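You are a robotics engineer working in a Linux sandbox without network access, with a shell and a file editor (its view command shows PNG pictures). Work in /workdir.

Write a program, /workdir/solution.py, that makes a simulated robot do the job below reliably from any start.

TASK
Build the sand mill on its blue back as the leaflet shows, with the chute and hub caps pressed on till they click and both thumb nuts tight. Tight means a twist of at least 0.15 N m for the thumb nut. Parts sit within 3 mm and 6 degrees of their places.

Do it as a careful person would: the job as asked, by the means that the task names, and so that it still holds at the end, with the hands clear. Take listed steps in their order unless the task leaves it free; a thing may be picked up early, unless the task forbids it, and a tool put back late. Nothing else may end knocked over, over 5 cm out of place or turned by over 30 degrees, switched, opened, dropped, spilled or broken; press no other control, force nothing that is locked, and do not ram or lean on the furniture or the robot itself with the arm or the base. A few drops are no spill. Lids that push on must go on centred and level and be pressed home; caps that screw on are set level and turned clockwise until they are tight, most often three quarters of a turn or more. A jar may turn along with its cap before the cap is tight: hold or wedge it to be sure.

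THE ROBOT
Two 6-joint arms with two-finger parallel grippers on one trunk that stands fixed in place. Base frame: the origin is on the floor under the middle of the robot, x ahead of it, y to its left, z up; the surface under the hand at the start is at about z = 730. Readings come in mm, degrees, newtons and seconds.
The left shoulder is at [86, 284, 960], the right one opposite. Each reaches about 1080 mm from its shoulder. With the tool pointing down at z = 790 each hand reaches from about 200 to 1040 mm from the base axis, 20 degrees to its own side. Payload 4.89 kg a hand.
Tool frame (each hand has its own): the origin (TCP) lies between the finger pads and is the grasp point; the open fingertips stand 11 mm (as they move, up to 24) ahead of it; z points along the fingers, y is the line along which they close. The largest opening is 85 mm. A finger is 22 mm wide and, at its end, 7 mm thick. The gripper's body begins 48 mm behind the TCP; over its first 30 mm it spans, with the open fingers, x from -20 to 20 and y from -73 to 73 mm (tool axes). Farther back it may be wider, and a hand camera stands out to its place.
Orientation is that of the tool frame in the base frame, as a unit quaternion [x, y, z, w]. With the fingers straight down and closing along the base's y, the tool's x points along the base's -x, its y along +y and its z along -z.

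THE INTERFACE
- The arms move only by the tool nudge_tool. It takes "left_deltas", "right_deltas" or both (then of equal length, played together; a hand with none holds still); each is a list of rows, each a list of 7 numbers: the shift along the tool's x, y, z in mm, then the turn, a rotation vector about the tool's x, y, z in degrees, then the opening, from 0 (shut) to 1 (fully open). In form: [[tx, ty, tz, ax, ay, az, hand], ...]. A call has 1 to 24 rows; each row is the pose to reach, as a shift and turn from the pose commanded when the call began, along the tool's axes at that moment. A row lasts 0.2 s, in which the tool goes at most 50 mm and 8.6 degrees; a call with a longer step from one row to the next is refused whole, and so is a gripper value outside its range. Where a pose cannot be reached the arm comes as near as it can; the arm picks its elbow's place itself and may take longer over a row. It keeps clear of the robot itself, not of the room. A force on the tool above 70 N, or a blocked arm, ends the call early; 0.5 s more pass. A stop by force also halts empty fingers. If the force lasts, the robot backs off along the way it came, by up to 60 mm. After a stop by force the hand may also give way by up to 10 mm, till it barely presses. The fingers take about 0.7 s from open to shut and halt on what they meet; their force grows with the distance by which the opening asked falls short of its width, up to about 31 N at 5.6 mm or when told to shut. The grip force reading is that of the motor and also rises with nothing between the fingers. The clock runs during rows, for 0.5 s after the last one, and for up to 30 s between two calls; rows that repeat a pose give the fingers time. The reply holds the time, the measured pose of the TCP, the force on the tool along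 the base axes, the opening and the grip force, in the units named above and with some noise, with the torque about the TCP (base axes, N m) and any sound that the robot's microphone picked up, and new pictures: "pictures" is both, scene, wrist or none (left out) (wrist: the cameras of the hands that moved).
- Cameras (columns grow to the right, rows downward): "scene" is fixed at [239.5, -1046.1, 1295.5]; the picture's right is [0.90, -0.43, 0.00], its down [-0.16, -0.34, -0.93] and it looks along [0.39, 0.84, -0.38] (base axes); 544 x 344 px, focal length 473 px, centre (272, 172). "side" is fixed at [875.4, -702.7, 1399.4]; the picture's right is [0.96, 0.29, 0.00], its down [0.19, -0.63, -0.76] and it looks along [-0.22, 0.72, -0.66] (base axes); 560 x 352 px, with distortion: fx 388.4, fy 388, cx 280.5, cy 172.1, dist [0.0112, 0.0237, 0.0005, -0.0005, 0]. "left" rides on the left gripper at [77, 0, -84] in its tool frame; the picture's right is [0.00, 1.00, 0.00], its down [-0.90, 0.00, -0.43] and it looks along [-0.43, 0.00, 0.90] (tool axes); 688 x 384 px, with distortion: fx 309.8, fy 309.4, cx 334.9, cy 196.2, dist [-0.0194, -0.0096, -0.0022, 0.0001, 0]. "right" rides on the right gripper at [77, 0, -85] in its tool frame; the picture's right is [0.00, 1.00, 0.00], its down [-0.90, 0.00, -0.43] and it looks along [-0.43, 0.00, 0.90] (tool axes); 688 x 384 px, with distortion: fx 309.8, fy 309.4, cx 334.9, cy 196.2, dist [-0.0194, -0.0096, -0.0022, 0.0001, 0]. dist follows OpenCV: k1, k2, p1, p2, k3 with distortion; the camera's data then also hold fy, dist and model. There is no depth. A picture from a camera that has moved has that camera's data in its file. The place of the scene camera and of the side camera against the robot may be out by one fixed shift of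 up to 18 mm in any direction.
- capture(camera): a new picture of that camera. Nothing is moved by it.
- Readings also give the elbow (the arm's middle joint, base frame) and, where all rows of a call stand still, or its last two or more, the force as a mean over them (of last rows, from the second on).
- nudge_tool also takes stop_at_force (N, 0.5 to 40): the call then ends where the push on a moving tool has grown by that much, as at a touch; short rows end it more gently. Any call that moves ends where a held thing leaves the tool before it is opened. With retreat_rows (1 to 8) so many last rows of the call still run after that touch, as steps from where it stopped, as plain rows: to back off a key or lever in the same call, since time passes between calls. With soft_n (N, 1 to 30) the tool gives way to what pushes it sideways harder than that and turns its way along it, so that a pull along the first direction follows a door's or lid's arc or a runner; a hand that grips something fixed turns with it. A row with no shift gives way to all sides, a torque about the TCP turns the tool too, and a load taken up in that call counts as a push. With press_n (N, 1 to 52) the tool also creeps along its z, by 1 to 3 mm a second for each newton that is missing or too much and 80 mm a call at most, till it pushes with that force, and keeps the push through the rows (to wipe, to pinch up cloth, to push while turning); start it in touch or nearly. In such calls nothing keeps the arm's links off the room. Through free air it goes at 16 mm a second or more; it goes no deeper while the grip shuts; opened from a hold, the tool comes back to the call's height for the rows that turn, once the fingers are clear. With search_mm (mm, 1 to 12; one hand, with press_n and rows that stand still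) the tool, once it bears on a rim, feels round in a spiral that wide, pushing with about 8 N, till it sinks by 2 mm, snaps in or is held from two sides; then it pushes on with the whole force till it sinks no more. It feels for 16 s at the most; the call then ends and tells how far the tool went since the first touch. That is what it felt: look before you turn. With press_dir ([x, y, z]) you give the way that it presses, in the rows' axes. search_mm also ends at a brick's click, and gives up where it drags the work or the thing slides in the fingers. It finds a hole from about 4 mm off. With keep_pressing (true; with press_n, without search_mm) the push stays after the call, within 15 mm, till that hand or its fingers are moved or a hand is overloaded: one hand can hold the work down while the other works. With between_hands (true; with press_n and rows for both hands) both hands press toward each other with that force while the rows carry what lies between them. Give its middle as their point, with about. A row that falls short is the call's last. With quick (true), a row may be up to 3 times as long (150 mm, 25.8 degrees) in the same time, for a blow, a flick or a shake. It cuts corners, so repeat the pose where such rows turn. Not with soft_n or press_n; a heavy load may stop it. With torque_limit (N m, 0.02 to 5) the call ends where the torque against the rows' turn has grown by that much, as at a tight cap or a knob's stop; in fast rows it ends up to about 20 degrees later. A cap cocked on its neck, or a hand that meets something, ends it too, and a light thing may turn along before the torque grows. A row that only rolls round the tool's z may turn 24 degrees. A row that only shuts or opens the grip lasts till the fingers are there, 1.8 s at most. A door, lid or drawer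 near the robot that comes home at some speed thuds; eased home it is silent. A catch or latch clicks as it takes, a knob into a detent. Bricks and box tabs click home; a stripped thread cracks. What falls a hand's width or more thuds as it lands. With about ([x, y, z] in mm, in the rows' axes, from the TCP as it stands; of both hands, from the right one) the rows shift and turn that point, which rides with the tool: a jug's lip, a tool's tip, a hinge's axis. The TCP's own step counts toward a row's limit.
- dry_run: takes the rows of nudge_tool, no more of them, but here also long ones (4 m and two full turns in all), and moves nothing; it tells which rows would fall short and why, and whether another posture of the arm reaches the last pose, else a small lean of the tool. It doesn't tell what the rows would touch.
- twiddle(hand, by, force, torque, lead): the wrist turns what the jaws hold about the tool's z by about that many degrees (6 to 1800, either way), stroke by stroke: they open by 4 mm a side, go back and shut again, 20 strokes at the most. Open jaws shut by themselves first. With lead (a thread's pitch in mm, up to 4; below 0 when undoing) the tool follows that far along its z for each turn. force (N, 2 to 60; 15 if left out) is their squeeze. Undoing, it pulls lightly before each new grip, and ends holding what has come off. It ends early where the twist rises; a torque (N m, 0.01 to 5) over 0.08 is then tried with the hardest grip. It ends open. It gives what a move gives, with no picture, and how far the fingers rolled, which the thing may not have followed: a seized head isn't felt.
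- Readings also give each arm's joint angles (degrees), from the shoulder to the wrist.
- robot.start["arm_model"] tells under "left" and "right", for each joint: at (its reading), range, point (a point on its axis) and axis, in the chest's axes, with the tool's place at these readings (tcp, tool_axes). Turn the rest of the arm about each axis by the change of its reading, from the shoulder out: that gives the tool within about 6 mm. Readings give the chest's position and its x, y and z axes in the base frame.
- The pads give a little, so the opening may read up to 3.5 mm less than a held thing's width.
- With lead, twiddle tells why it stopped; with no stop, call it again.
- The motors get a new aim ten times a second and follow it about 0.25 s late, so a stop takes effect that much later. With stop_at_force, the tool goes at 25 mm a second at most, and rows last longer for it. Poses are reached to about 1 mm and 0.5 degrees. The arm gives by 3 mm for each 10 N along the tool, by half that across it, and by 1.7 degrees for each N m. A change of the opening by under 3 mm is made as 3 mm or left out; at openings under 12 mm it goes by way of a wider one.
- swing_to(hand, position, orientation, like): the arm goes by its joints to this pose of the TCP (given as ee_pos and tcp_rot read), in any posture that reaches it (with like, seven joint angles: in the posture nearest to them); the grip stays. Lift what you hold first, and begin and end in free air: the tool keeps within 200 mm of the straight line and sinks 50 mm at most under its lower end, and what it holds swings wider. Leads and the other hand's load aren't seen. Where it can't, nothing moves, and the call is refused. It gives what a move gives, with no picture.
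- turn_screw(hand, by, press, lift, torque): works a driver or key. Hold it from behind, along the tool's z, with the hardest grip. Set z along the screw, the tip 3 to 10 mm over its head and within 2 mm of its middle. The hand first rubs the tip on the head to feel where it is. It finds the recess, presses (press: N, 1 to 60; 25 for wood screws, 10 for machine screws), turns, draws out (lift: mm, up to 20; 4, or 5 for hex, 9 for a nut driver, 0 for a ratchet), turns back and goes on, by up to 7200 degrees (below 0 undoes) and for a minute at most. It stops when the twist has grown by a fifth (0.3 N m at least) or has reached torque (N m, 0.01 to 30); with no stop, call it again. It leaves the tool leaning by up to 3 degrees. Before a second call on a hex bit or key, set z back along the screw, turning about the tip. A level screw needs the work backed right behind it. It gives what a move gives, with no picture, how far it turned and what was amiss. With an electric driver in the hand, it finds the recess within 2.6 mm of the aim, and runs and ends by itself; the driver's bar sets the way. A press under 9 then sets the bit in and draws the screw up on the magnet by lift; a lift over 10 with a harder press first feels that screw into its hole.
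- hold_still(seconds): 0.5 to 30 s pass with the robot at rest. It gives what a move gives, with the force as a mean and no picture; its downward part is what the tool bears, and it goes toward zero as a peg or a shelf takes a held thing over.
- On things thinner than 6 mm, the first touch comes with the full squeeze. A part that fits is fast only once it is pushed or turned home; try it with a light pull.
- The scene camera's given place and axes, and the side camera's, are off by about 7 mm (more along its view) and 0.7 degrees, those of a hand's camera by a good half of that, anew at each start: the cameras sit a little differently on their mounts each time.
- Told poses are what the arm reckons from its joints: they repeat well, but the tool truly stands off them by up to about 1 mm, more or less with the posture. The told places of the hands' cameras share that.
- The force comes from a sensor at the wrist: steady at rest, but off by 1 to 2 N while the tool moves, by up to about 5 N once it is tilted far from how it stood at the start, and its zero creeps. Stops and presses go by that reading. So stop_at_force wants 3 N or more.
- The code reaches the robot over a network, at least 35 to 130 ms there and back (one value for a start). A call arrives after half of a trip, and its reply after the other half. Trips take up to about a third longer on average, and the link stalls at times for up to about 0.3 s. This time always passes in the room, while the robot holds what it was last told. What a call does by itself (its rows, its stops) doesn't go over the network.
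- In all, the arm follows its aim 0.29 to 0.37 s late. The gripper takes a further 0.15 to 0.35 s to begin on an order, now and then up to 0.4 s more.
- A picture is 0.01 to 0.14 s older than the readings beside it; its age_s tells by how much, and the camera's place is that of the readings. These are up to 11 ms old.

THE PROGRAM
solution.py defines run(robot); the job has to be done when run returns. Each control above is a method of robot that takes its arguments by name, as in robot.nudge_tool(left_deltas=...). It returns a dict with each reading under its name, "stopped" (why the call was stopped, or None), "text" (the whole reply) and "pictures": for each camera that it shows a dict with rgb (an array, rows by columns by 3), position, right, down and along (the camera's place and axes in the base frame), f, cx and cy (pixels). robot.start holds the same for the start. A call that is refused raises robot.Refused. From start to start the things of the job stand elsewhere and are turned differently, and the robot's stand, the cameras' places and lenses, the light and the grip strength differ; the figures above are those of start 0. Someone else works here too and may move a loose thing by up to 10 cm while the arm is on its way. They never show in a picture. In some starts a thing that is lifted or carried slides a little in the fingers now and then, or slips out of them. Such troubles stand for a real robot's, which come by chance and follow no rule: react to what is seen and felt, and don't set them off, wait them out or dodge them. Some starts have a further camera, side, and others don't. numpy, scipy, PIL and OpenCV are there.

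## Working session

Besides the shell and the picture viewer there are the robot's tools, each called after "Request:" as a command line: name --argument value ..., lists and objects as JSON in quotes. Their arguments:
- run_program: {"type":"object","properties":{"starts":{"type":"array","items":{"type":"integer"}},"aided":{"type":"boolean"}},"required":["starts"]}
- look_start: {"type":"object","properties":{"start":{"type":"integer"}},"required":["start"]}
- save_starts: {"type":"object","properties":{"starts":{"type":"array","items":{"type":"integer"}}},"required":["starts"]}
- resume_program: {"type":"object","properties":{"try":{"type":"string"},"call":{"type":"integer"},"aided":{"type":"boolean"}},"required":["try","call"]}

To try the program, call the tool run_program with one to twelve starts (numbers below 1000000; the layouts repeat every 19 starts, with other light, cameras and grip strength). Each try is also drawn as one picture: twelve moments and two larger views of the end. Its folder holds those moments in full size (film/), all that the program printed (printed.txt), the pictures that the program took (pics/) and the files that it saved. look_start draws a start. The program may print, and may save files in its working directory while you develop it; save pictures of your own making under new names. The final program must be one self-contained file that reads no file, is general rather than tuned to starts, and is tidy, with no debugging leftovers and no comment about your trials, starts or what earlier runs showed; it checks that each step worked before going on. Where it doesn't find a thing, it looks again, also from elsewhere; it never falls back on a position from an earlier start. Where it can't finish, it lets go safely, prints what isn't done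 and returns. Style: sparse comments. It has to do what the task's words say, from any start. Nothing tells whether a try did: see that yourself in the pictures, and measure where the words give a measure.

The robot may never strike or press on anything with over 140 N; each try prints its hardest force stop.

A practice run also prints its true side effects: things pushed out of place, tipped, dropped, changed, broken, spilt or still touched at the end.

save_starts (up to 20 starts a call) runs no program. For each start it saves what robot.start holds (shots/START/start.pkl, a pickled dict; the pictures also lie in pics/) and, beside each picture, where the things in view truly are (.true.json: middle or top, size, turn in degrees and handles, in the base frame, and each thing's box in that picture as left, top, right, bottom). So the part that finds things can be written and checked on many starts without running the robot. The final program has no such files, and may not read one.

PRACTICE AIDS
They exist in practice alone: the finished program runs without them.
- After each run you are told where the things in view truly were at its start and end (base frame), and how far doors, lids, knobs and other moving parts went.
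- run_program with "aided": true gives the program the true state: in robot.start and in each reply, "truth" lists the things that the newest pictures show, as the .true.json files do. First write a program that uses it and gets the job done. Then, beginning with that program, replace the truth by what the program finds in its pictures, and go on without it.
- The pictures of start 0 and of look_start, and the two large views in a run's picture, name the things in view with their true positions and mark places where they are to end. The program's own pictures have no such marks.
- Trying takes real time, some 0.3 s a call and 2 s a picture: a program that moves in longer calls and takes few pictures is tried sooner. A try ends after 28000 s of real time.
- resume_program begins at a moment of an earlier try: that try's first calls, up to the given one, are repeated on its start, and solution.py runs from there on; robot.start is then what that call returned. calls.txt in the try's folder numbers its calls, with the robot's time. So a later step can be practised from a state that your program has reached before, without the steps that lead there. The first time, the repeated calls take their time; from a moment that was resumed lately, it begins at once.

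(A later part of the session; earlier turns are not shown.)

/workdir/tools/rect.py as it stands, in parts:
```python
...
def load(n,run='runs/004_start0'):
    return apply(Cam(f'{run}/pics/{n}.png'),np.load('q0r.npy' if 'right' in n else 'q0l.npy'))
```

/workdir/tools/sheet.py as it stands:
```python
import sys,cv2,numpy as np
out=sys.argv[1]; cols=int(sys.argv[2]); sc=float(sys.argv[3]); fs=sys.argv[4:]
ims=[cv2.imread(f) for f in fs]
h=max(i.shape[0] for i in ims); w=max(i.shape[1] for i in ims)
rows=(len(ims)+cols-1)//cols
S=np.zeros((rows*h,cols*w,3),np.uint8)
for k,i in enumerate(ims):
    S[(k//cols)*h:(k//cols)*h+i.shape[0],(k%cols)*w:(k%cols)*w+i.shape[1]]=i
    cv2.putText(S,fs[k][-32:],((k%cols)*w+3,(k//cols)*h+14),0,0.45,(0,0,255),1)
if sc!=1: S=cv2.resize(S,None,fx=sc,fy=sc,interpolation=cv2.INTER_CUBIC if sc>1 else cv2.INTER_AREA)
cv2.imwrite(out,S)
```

View /workdir/start0/pics/000_scene.png

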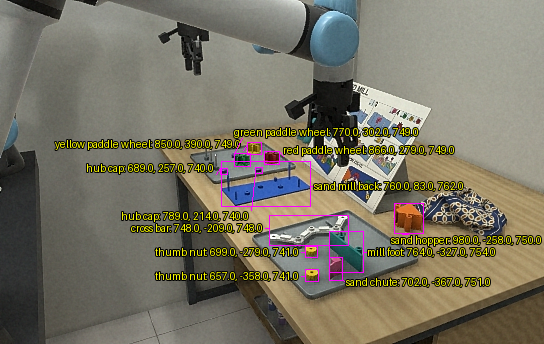

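View /workdir/start0/pics/000_side.png

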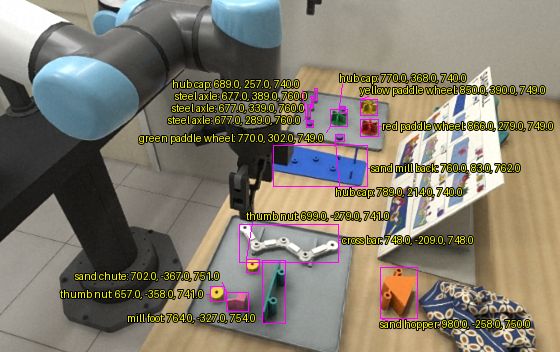

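```bash
cd /workdir && python3 tools/sheet.py v/s.png 2 0.6 runs/006_start0/f01_look.png runs/006_start0/f03_hover.png runs/006_start0/f11_hover.png runs/006_start0/f12_after.png; head -60 tab.txt
```

```text
START 0 [654.1, 395.2, 1038.0] [725.6, -300.9, 973.9] ['scene', 'right', 'left', 'side'] (384, 688, 3) 309.8 [-0.0, -0.0, 960.1]
    cross bar [748.0, -209.0, 748.0] [67.0, 218.0, 12.0] -88.0 2 [741.0, 755.0] {}
    green paddle wheel [770.0, 302.0, 749.0] [52.0, 52.0, 30.0] -159.0 0 [734.0, 764.0] {}
    hub cap [689.0, 257.0, 740.0] [22.0, 22.0, 12.0] -56.0 0 [734.0, 746.0] {}
    hub cap [770.0, 368.0, 740.0] [22.0, 22.0, 12.0] 41.0 0 [734.0, 746.0] {}
    hub cap [789.0, 214.0, 740.0] [22.0, 22.0, 12.0] 76.0 0 [734.0, 746.0] {}
    mill foot [764.0, -327.0, 754.0] [112.0, 21.0, 41.0] -88.0 0 [734.0, 775.0] {}
    red paddle wheel [866.0, 279.0, 749.0] [52.0, 52.0, 30.0] 28.0 0 [734.0, 764.0] {}
    sand chute [702.0, -367.0, 751.0] [22.0, 33.0, 34.0] -88.0 0 [734.0, 768.0] {}
    sand hopper [980.0, -258.0, 750.0] [76.0, 50.0, 41.0] -105.0 0 [730.0, 771.0] {}
    sand mill back [760.0, 83.0, 762.0] [120.0, 240.0, 64.0] -91.0 0 [730.0, 794.0] {}
    steel axle [677.0, 289.0, 760.0] [6.0, 6.0, 52.0] -90.0 0 [734.0, 786.0] {}
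    steel axle [677.0, 339.0, 760.0] [6.0, 6.0, 52.0] -90.0 0 [734.0, 786.0] {}
    steel axle [677.0, 389.0, 760.0] [6.0, 6.0, 52.0] -90.0 0 [734.0, 786.0] {}
    thumb nut [657.0, -358.0, 741.0] [26.0, 25.0, 15.0] -88.0 0 [734.0, 749.0] {}
    thumb nut [699.0, -279.0, 741.0] [26.0, 25.0, 15.0] -121.0 0 [734.0, 749.0] {}
    yellow paddle wheel [850.0, 390.0, 749.0] [52.0, 52.0, 30.0] -73.0 0 [734.0, 764.0] {}
START 1 [545.0, 274.1, 1031.6] [548.0, -116.7, 1021.9] ['scene', 'right', 'left', 'side'] (384, 688, 3) 309.8 [-0.1, 0.0, 960.1]
    cross bar [761.0, -145.0, 748.0] [67.0, 218.0, 12.0] -73.0 2 [741.0, 755.0] {}
    green paddle wheel [841.0, 365.0, 749.0] [52.0, 52.0, 30.0] -179.0 0 [734.0, 764.0] {}
    hub cap [717.0, 291.0, 740.0] [22.0, 22.0, 12.0] 81.0 0 [734.0, 746.0] {}
    hub cap [766.0, 439.0, 740.0] [22.0, 22.0, 12.0] 136.0 0 [734.0, 746.0] {}
    hub cap [775.0, 262.0, 740.0] [22.0, 22.0, 12.0] -161.0 0 [734.0, 746.0] {}
    mill foot [807.0, -255.0, 754.0] [112.0, 21.0, 41.0] -73.0 0 [734.0, 775.0] {}
    red paddle wheel [843.0, 291.0, 749.0] [52.0, 52.0, 30.0] -90.0 0 [734.0, 764.0] {}
    sand chute [757.0, -310.0, 751.0] [22.0, 33.0, 34.0] -73.0 0 [734.0, 768.0] {}
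    sand hopper [883.0, -204.0, 754.0] [76.0, 50.0, 41.0] 113.0 0 [734.0, 775.0] {}
    sand mill back [732.0, 129.0, 762.0] [120.0, 240.0, 64.0] 73.0 0 [730.0, 794.0] {}
    steel axle [673.0, 341.0, 760.0] [6.0, 6.0, 52.0] -90.0 0 [734.0, 786.0] {}
    steel axle [673.0, 391.0, 760.0] [6.0, 6.0, 52.0] -90.0 0 [734.0, 786.0] {}
    steel axle [673.0, 441.0, 760.0] [6.0, 6.0, 52.0] -90.0 0 [734.0, 786.0] {}
    thumb nut [711.0, -313.0, 741.0] [26.0, 25.0, 15.0] -73.0 0 [734.0, 749.0] {}
    thumb nut [756.0, -224.0, 741.0] [26.0, 25.0, 15.0] 9.0 0 [734.0, 749.0] {}
    yellow paddle wheel [846.0, 441.0, 749.0] [52.0, 52.0, 30.0] -73.0 0 [734.0, 764.0] {}
START 2 [609.6, 254.4, 1032.8] [640.5, -288.6, 992.0] ['scene', 'right', 'left', 'side'] (384, 688, 3) 309.8 [-0.0, -0.0, 960.0]
    cross bar [810.0, -195.0, 748.0] [67.0, 218.0, 12.0] -95.0 2 [741.0, 755.0] {}
    green paddle wheel [758.0, 366.0, 749.0] [52.0, 52.0, 30.0] 168.0 0 [734.0, 764.0] {}
    hub cap [683.0, 236.0, 740.0] [22.0, 22.0, 12.0] -86.0 0 [734.0, 746.0] {}
    hub cap [706.0, 277.0, 740.0] [22.0, 22.0, 12.0] -139.0 0 [734.0, 746.0] {}
    hub cap [720.0, 436.0, 740.0] [22.0, 22.0, 12.0] -113.0 0 [734.0, 746.0] {}
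    mill foot [810.0, -314.0, 754.0] [112.0, 21.0, 41.0] -95.0 0 [734.0, 775.0] {}
    red paddle wheel [847.0, 258.0, 749.0] [52.0, 52.0, 30.0] -86.0 0 [734.0, 764.0] {}
    sand chute [744.0, -345.0, 751.0] [22.0, 33.0, 34.0] -95.0 0 [734.0, 768.0] {}
    sand hopper [880.0, -324.0, 754.0] [76.0, 50.0, 41.0] -95.0 0 [734.0, 775.0] {}
    sand mill back [741.0, 20.0, 762.0] [120.0, 240.0, 64.0] 40.0 0 [730.0, 794.0] {}
    steel axle [666.0, 395.0, 760.0] [6.0, 6.0, 52.0] -86.0 0 [734.0, 786.0] {}
    steel axle [669.0, 345.0, 760.0] [6.0, 6.0, 52.0] -86.0 0 [734.0, 786.0] {}
    steel axle [673.0, 295.0, 760.0] [6.0, 6.0, 52.0] -86.0 0 [734.0, 786.0] {}
    thumb nut [700.0, -330.0, 741.0] [26.0, 25.0, 15.0] -95.0 0 [734.0, 749.0] {}
    thumb nut [755.0, -279.0, 741.0] [26.0, 25.0, 15.0] -128.0 0 [734.0, 749.0] {}
    yellow paddle wheel [860.0, 425.0, 749.0] [52.0, 52.0, 30.0] 69.0 0 [734.0, 764.0] {}
START 3 [204.3, 791.3, 1049.6] [467.9, 76.1, 1007.0] ['scene', 'right', 'left', 'side'] (384, 688, 3) 309.8 [0.0, -0.0, 960.1]
    cross bar [762.0, 333.0, 748.0] [67.0, 218.0, 12.0] -39.0 2 [741.0, 755.0] {}
    green paddle wheel [456.0, 752.0, 749.0] [52.0, 52.0, 30.0] -87.0 0 [734.0, 764.0] {}
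    hub cap [397.0, 714.0, 740.0] [22.0, 22.0, 12.0] 58.0 0 [734.0, 746.0] {}
    hub cap [402.0, 554.0, 740.0] [22.0, 22.0, 12.0] 81.0 0 [734.0, 746.0] {}
    hub cap [492.0, 651.0, 740.0] [22.0, 22.0, 12.0] 179.0 0 [734.0, 746.0] {}
    mill foot [861.0, 267.0, 754.0] [112.0, 21.0, 41.0] -39.0 0 [734.0, 775.0] {}
    red paddle wheel [517.0, 691.0, 749.0] [52.0, 52.0, 30.0] -43.0 0 [734.0, 764.0] {}
    sand chute [850.0, 194.0, 751.0] [22.0, 33.0, 34.0] -39.0 0 [734.0, 768.0] {}
```

View /workdir/v/s.png

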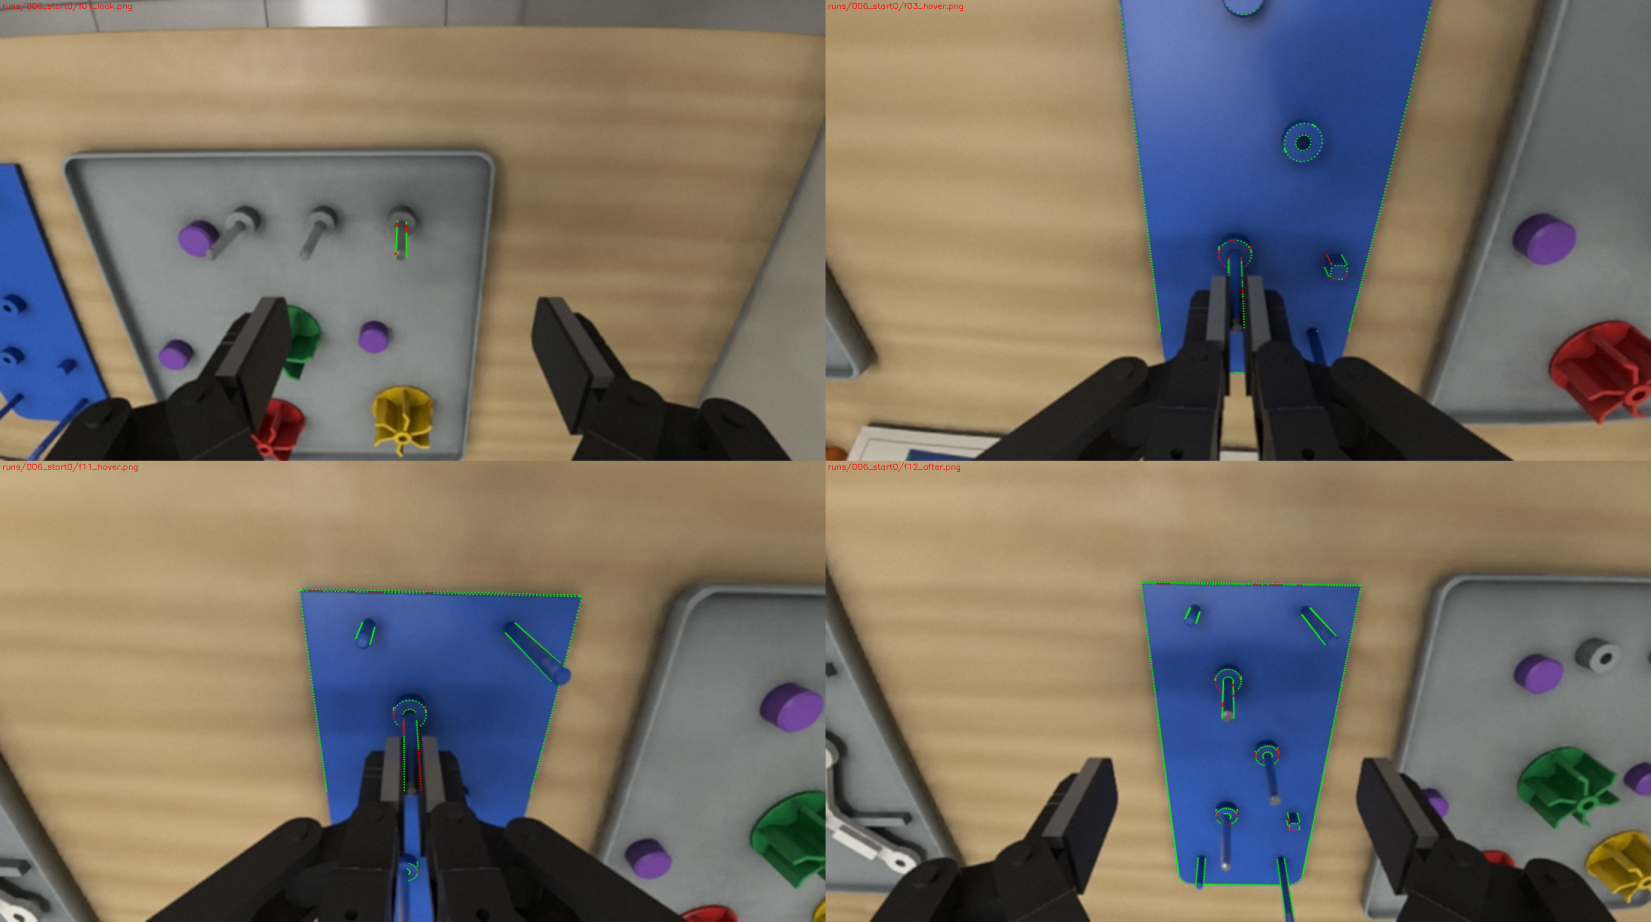

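```bash
cd /workdir && ls v shots/0 shots/0/pics; python3 tools/sheet.py v/s.png 4 0.9 $(for i in $(seq 0 18); do echo shots/$i/pics/*scene.png; done)
```

```text
shots/0:
pics
start.pkl

shots/0/pics:
000_left.json
000_left.png
000_left.true.json
000_right.json
000_right.png
000_right.true.json
000_scene.json
000_scene.png
000_scene.true.json
000_side.json
000_side.png
000_side.true.json

v:
a.png
b.png
fit_012_right.png
fit_014_right.png
fit_015_right.png
fit_016_right.png
fit_018_right.png
fit_019_right.png
fit_021_right.png
fit_024_right.png
fit_025_right.png
fit_027_right.png
fit_028_right.png
fit_030_right.png
fit_031_right.png
fit_032_right.png
fit_034_right.png
fit_035_right.png
fit_037_right.png
fit_038_right.png
fit_040_right.png
fit_041_right.png
fit_044_right.png
fit_045_right.png
fit_047_right.png
fit_048_right.png
fit_049_right.png
fit_052_left.png
fit_054_left.png
fit_055_left.png
fit_056_left.png
fit_058_left.png
fit_059_left.png
fit_061_left.png
fit_900003_right.png
fit_900005_right.png
fit_900006_right.png
fit_900007_right.png
fit_900009_right.png
fit_900010_right.png
fit_900011_right.png
fit_900013_right.png
fit_900015_right.png
fit_900064_left.png
fit_900065_left.png
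fit_900067_left.png
fit_900068_left.png
fit_900070_left.png
fit_900071_left.png
s.png
```

View /workdir/v/s.png

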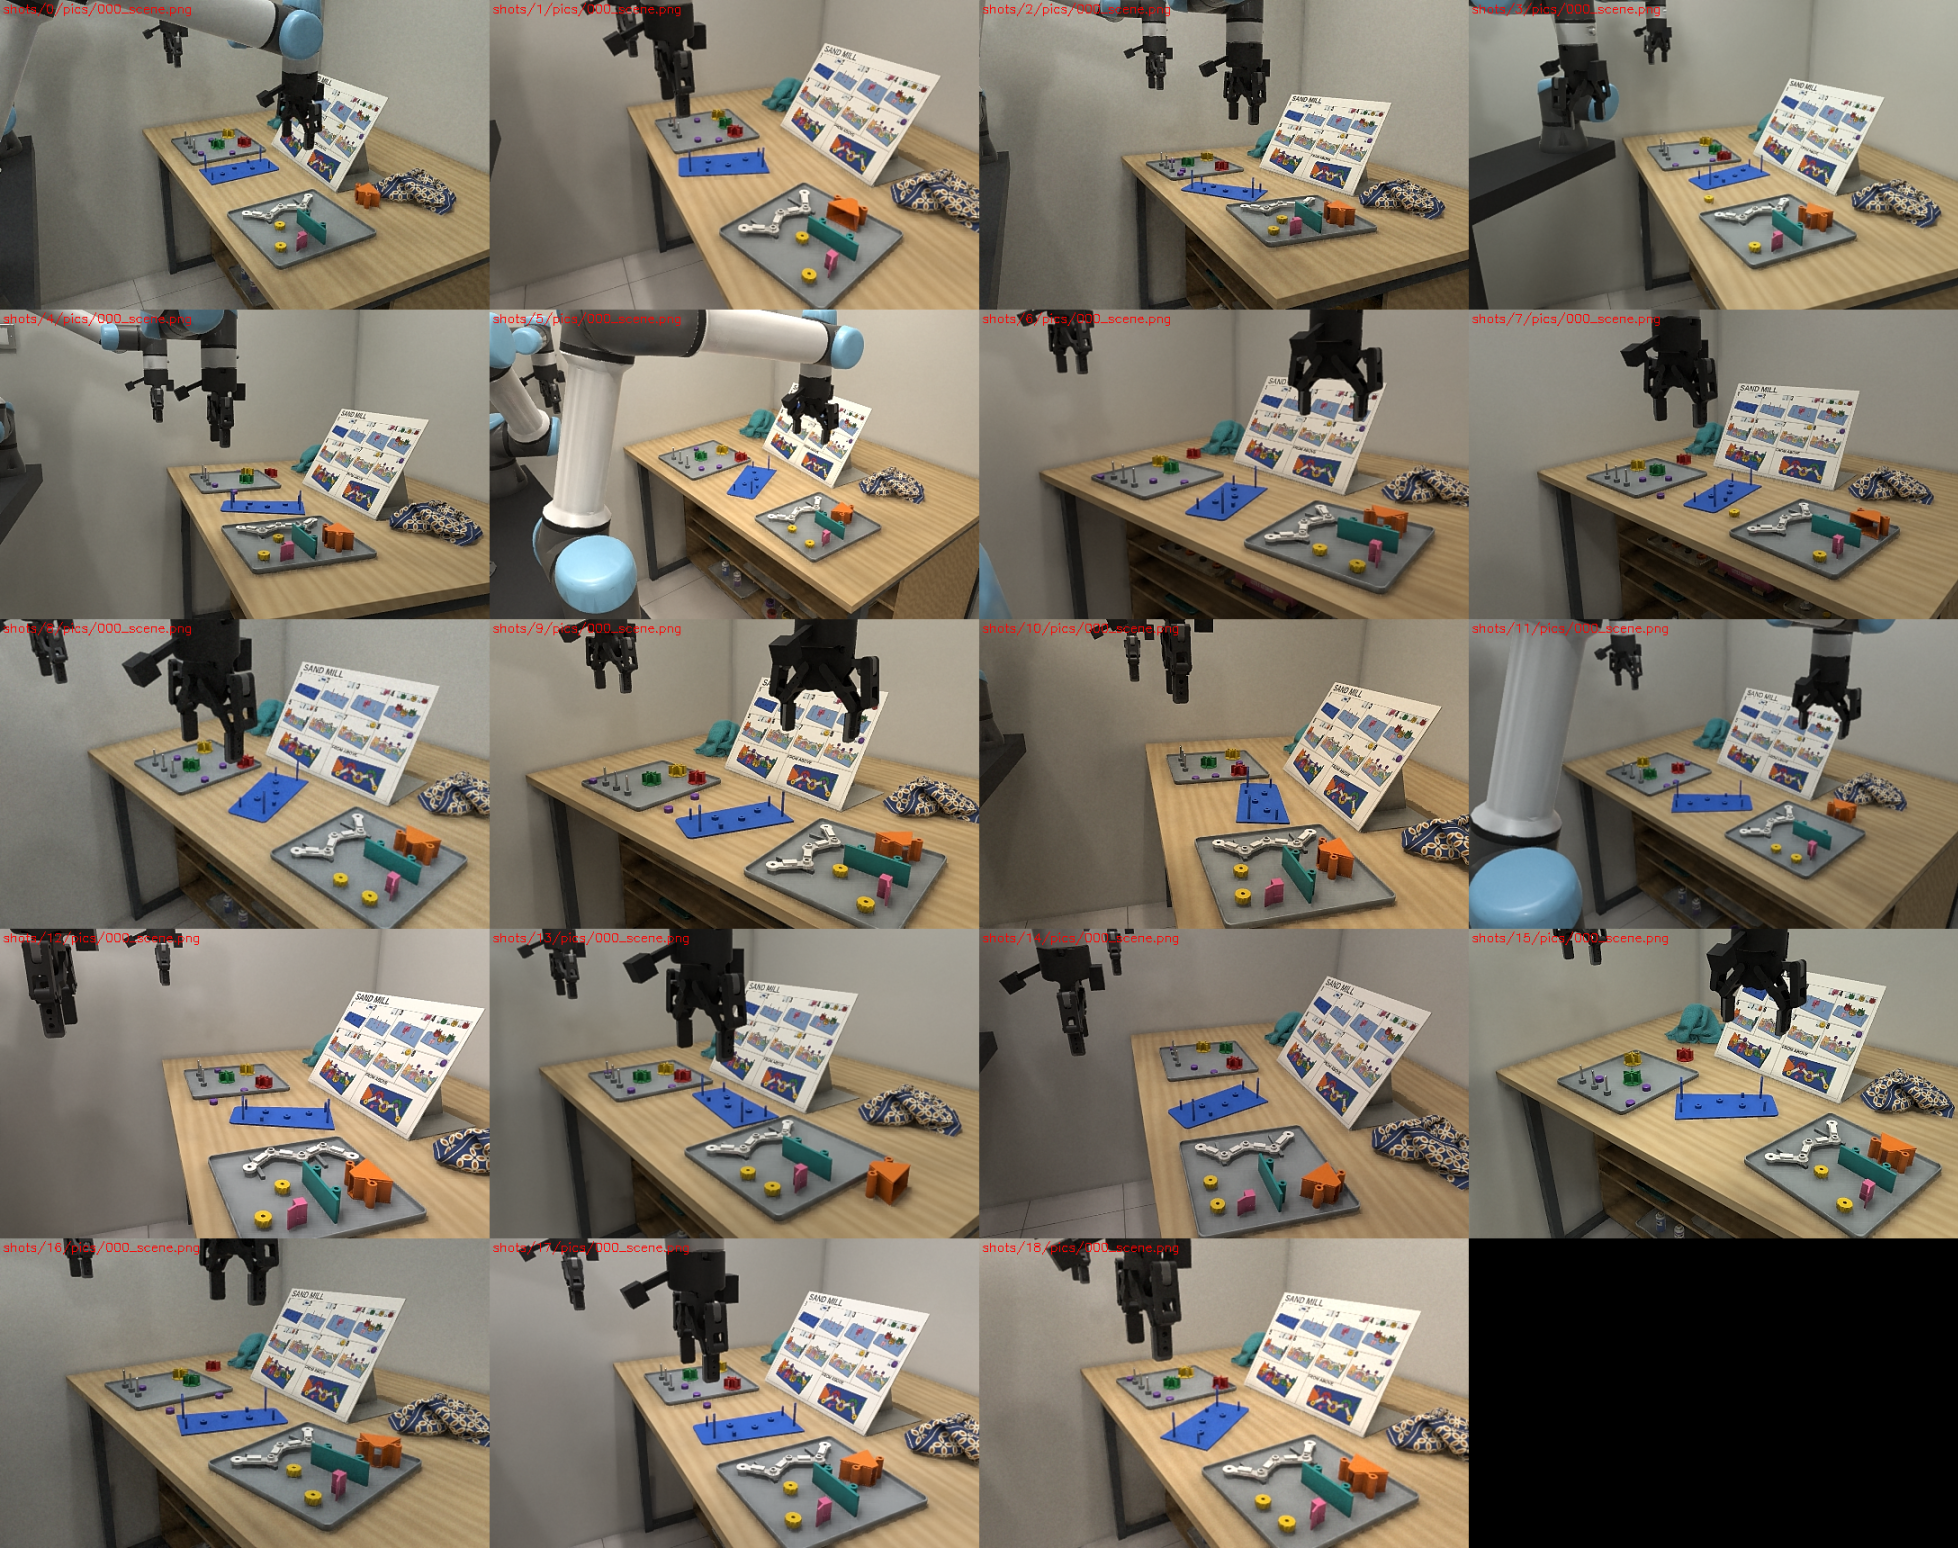

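```bash
cd /workdir && python3 - <<'E'
import pickle
s=pickle.load(open('shots/1/start.pkl','rb'))
print(s.keys()); print(s['text'][:1500] if 'text' in s else '')
import json
print(json.load(open('shots/1/pics/000_scene.true.json')))
l=pickle.load(open('runs/006_start0/log.pkl','rb'))
for n,k,o in l:
    if o.get('stopped'): print(n,{a:b for a,b in k.items() if 'deltas' not in a}); print(o['text']); print(o.keys()); break
E
python3 tools/sheet.py v/s.png 3 0.5 v/fit_012_right.png v/fit_014_right.png v/fit_018_right.png v/fit_021_right.png v/fit_025_right.png v/fit_028_right.png v/fit_032_right.png v/fit_035_right.png v/fit_040_right.png v/fit_045_right.png v/fit_048_right.png v/fit_055_left.png; python3 -c "
import cv2;print(cv2.imread('/workdir/v/s.png').shape)"
```

```text
dict_keys(['stopped', 'text', 'time', 'left_ee_pos', 'left_tcp_rot', 'left_contact_force', 'left_torque', 'left_gripper_width', 'left_grip_force', 'left_joint angles', 'left_elbow', 'right_ee_pos', 'right_tcp_rot', 'right_contact_force', 'right_torque', 'right_gripper_width', 'right_grip_force', 'right_joint angles', 'right_elbow', 'chest position', 'chest axes', 'pictures', 'arm_model'])
time: 0.0
left_ee_pos: [545.0, 274.1, 1031.6]
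left_tcp_rot: [0.001, 1.0, 0.0, 0.0]
left_contact_force: [0.0, 0.0, 0.0]
left_torque: [0.0, 0.0, 0.0]
left_gripper_width: 85.1
left_grip_force: 0.0
left_joint angles: [1.4, 1.7, 0.0, 104.8, 106.5, 89.9, 1.3]
left_elbow: [71.9, 413.0, 1385.0]
right_ee_pos: [548.0, -116.7, 1021.9]
right_tcp_rot: [0.0, 1.0, 0.0, 0.0]
right_contact_force: [0.0, 0.0, 0.0]
right_torque: [0.0, 0.0, 0.0]
right_gripper_width: 85.1
right_grip_force: 0.0
right_joint angles: [18.4, 11.3, 0.0, 95.5, 106.8, 90.0, 18.4]
right_elbow: [137.0, -386.9, 1377.1]
chest position: [-0.1, 0.0, 960.1]
chest axes: [[1.0, -0.0004, 0.0], [0.0004, 1.0, 0.0], [0.0, 0.0, 1.0]]
{'time_s': 0.0, 'things': [{'name': 'sand mill back', 'centre': [732.0, 129.0, 762.0], 'size': [120.0, 240.0, 64.0], 'yaw': 73.0, 'tilt': 0, 'foot_top_z': [730.0, 794.0], 'box': [210, 163, 311, 197]}, {'name': 'cross bar', 'centre': [761.0, -145.0, 748.0], 'size': [67.0, 218.0, 12.0], 'yaw': -73.0, 'tilt': 2, 'foot_top_z': [741.0, 755.0], 'box': [276, 211, 357, 261]}, {'name': 'steel axle', 'centre': [673.0, 441.0, 760.0], 'size': [6.0, 6.0, 52.0], 'yaw': -90.0, 'tilt': 0, 'foot_top_z': [734.0, 786.0]}, {'name': 'red paddle wheel', 'centre': [843.0, 291.0, 749.0], 'size': [52.0, 52.0, 30.0], 'yaw': -90.0, 'tilt': 0, 'foot_top_z': [734.0, 764.0], 'box': [264, 138, 282, 153]}, {'name': 'steel axle', 'centre': [673.0, 391.0, 760.0], 'size': [6.0, 6.0, 52.0], 'yaw': -90.0, 'tilt': 0, 'foot_top_z': [734.0, 786.0]}, {'name': 'yellow paddle wheel', 'centre': [846.0, 441.0, 749.0], 'size': [52.0, 52.0, 30.0], 'yaw': -73.0, 'tilt': 0, 'foot_top_z': [734.0, 764.0], 'box': [246, 120, 262, 134]}, {'name': 'steel axle', 'centre': [673.0, 341.0, 760.0], 'size': [6.0, 6.0, 52.0], 'yaw': -90.0, 'tilt': 0, 'foot_top_z': [734.0, 786.0]}, {'name': 'green paddle wheel',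 'centre': [841.0, 365.0, 749.0], 'size': [52.0, 52.0, 30.0], 'yaw': -179.0, 'tilt': 0, 'foot_top_z': [734.0, 764.0], 'box': [254, 129, 270, 144]}, {'name': 'sand hopper', 'centre': [883.0, -204.0, 754.0], 'size': [76.0, 50.0, 41.0], 'yaw': 113.0, 'tilt': 0, 'foot_top_z': [734.0, 775.0], 'box': [373, 216, 421, 258]}, {'name': 'mill foot', 'centre': [807.0, -255.0, 754.0], 'size': [112.0, 21.0, 41.0], 'yaw': -73.0, 'tilt': 0, 'foot_top_z': [734.0, 775.0], 'box': [352, 240, 411, 291]}, {'name': 'hub cap', 'centre': [766.0, 439.0, 740.0], 'size': [22.0, 22.0, 12.0], 'yaw': 136.0, 'tilt': 0, 'foot_top_z': [734.0, 746.0], 'box': [227, 131, 234, 137]}, {'name': 'hub cap', 'centre': [775.0, 262.0, 740.0], 'size': [22.0, 22.0, 12.0], 'yaw': -161.0, 'tilt': 0, 'foot_top_z': [734.0, 746.0], 'box': [251, 152, 259, 159]}, {'name': 'hub cap', 'centre': [717.0, 291.0, 740.0], 'size': [22.0, 22.0, 12.0], 'yaw': 81.0, 'tilt': 0, 'foot_top_z': [734.0, 746.0], 'box': [227, 152, 235, 159]}, {'name': 'sand chute', 'centre': [757.0, -310.0, 751.0], 'size': [22.0, 33.0, 34.0], 'yaw': -73.0, 'tilt': 0, 'foot_top_z': [734.0, 768.0], 'box': [371, 277, 388, 309]}, {'name': 'thumb nut', 'centre': [756.0, -224.0, 741.0], 'size': [26.0, 25.0, 15.0], 'yaw': 9.0, 'tilt': 0, 'foot_top_z': [734.0, 749.0], 'box': [340, 257, 355, 271]}, {'name': 'thumb nut', 'centre': [711.0, -313.0, 741.0], 'size': [26.0, 25.0, 15.0], 'yaw': -73.0, 'tilt': 0, 'foot_top_z': [734.0, 749.0], 'box': [346, 298, 363, 315]}]}
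nudge_tool {'stop_at_force': 5}
time: 40.0
left_ee_pos: [796.9, 70.3, 791.6]
left_tcp_rot: [-0.005, 1.0, -0.004, 0.0]
left_contact_force: [-0.1, 0.2, 0.6]
left_torque: [-0.02, -0.02, 0.0]
left_gripper_width: 6.0
left_grip_force: 29.0
left_joint angles: [15.8, 55.4, 0.0, 60.0, 115.5, 89.6, 16.3]
left_elbow: [394.8, 318.0, 1201.1]
right_ee_pos: [600.2, -399.6, 1000.1]
right_tcp_rot: [0.001, 1.0, 0.0, 0.0]
right_contact_force: [0.9, -1.2, 0.0]
right_torque: [0.17, 0.13, 0.0]
right_gripper_width: 85.2
right_grip_force: 0.0
right_joint angles: [-12.2, 7.7, 0.0, 103.0, 110.8, 90.0, -12.1]
right_elbow: [117.0, -424.9, 1381.0]
left joints allow a turn about the tool's z of: [190.0, -150.0]
chest position: [-0.0, -0.0, 960.1]
chest axes: [[1.0, 0.0, 0.0], [0.0, 1.0, 0.0], [0.0, 0.0, 1.0]]
stopped in row 5 (left hand): the force on the tool changed by as much as was asked; the commanded pose now lies on the row's line, as far along as the tool got
dict_keys(['stopped', 'text', 'time', 'left_ee_pos', 'left_tcp_rot', 'left_contact_force', 'left_torque', 'left_gripper_width', 'left_grip_force', 'left_joint angles', 'left_elbow', 'right_ee_pos', 'right_tcp_rot', 'right_contact_force', 'right_torque', 'right_gripper_width', 'right_grip_force', 'right_joint angles', 'right_elbow', "left joints allow a turn about the tool's z of", 'chest position', 'chest axes', 'stopped in row 5 (left hand)', 'truth', 'pictures'])
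(1536, 2064, 3)
```

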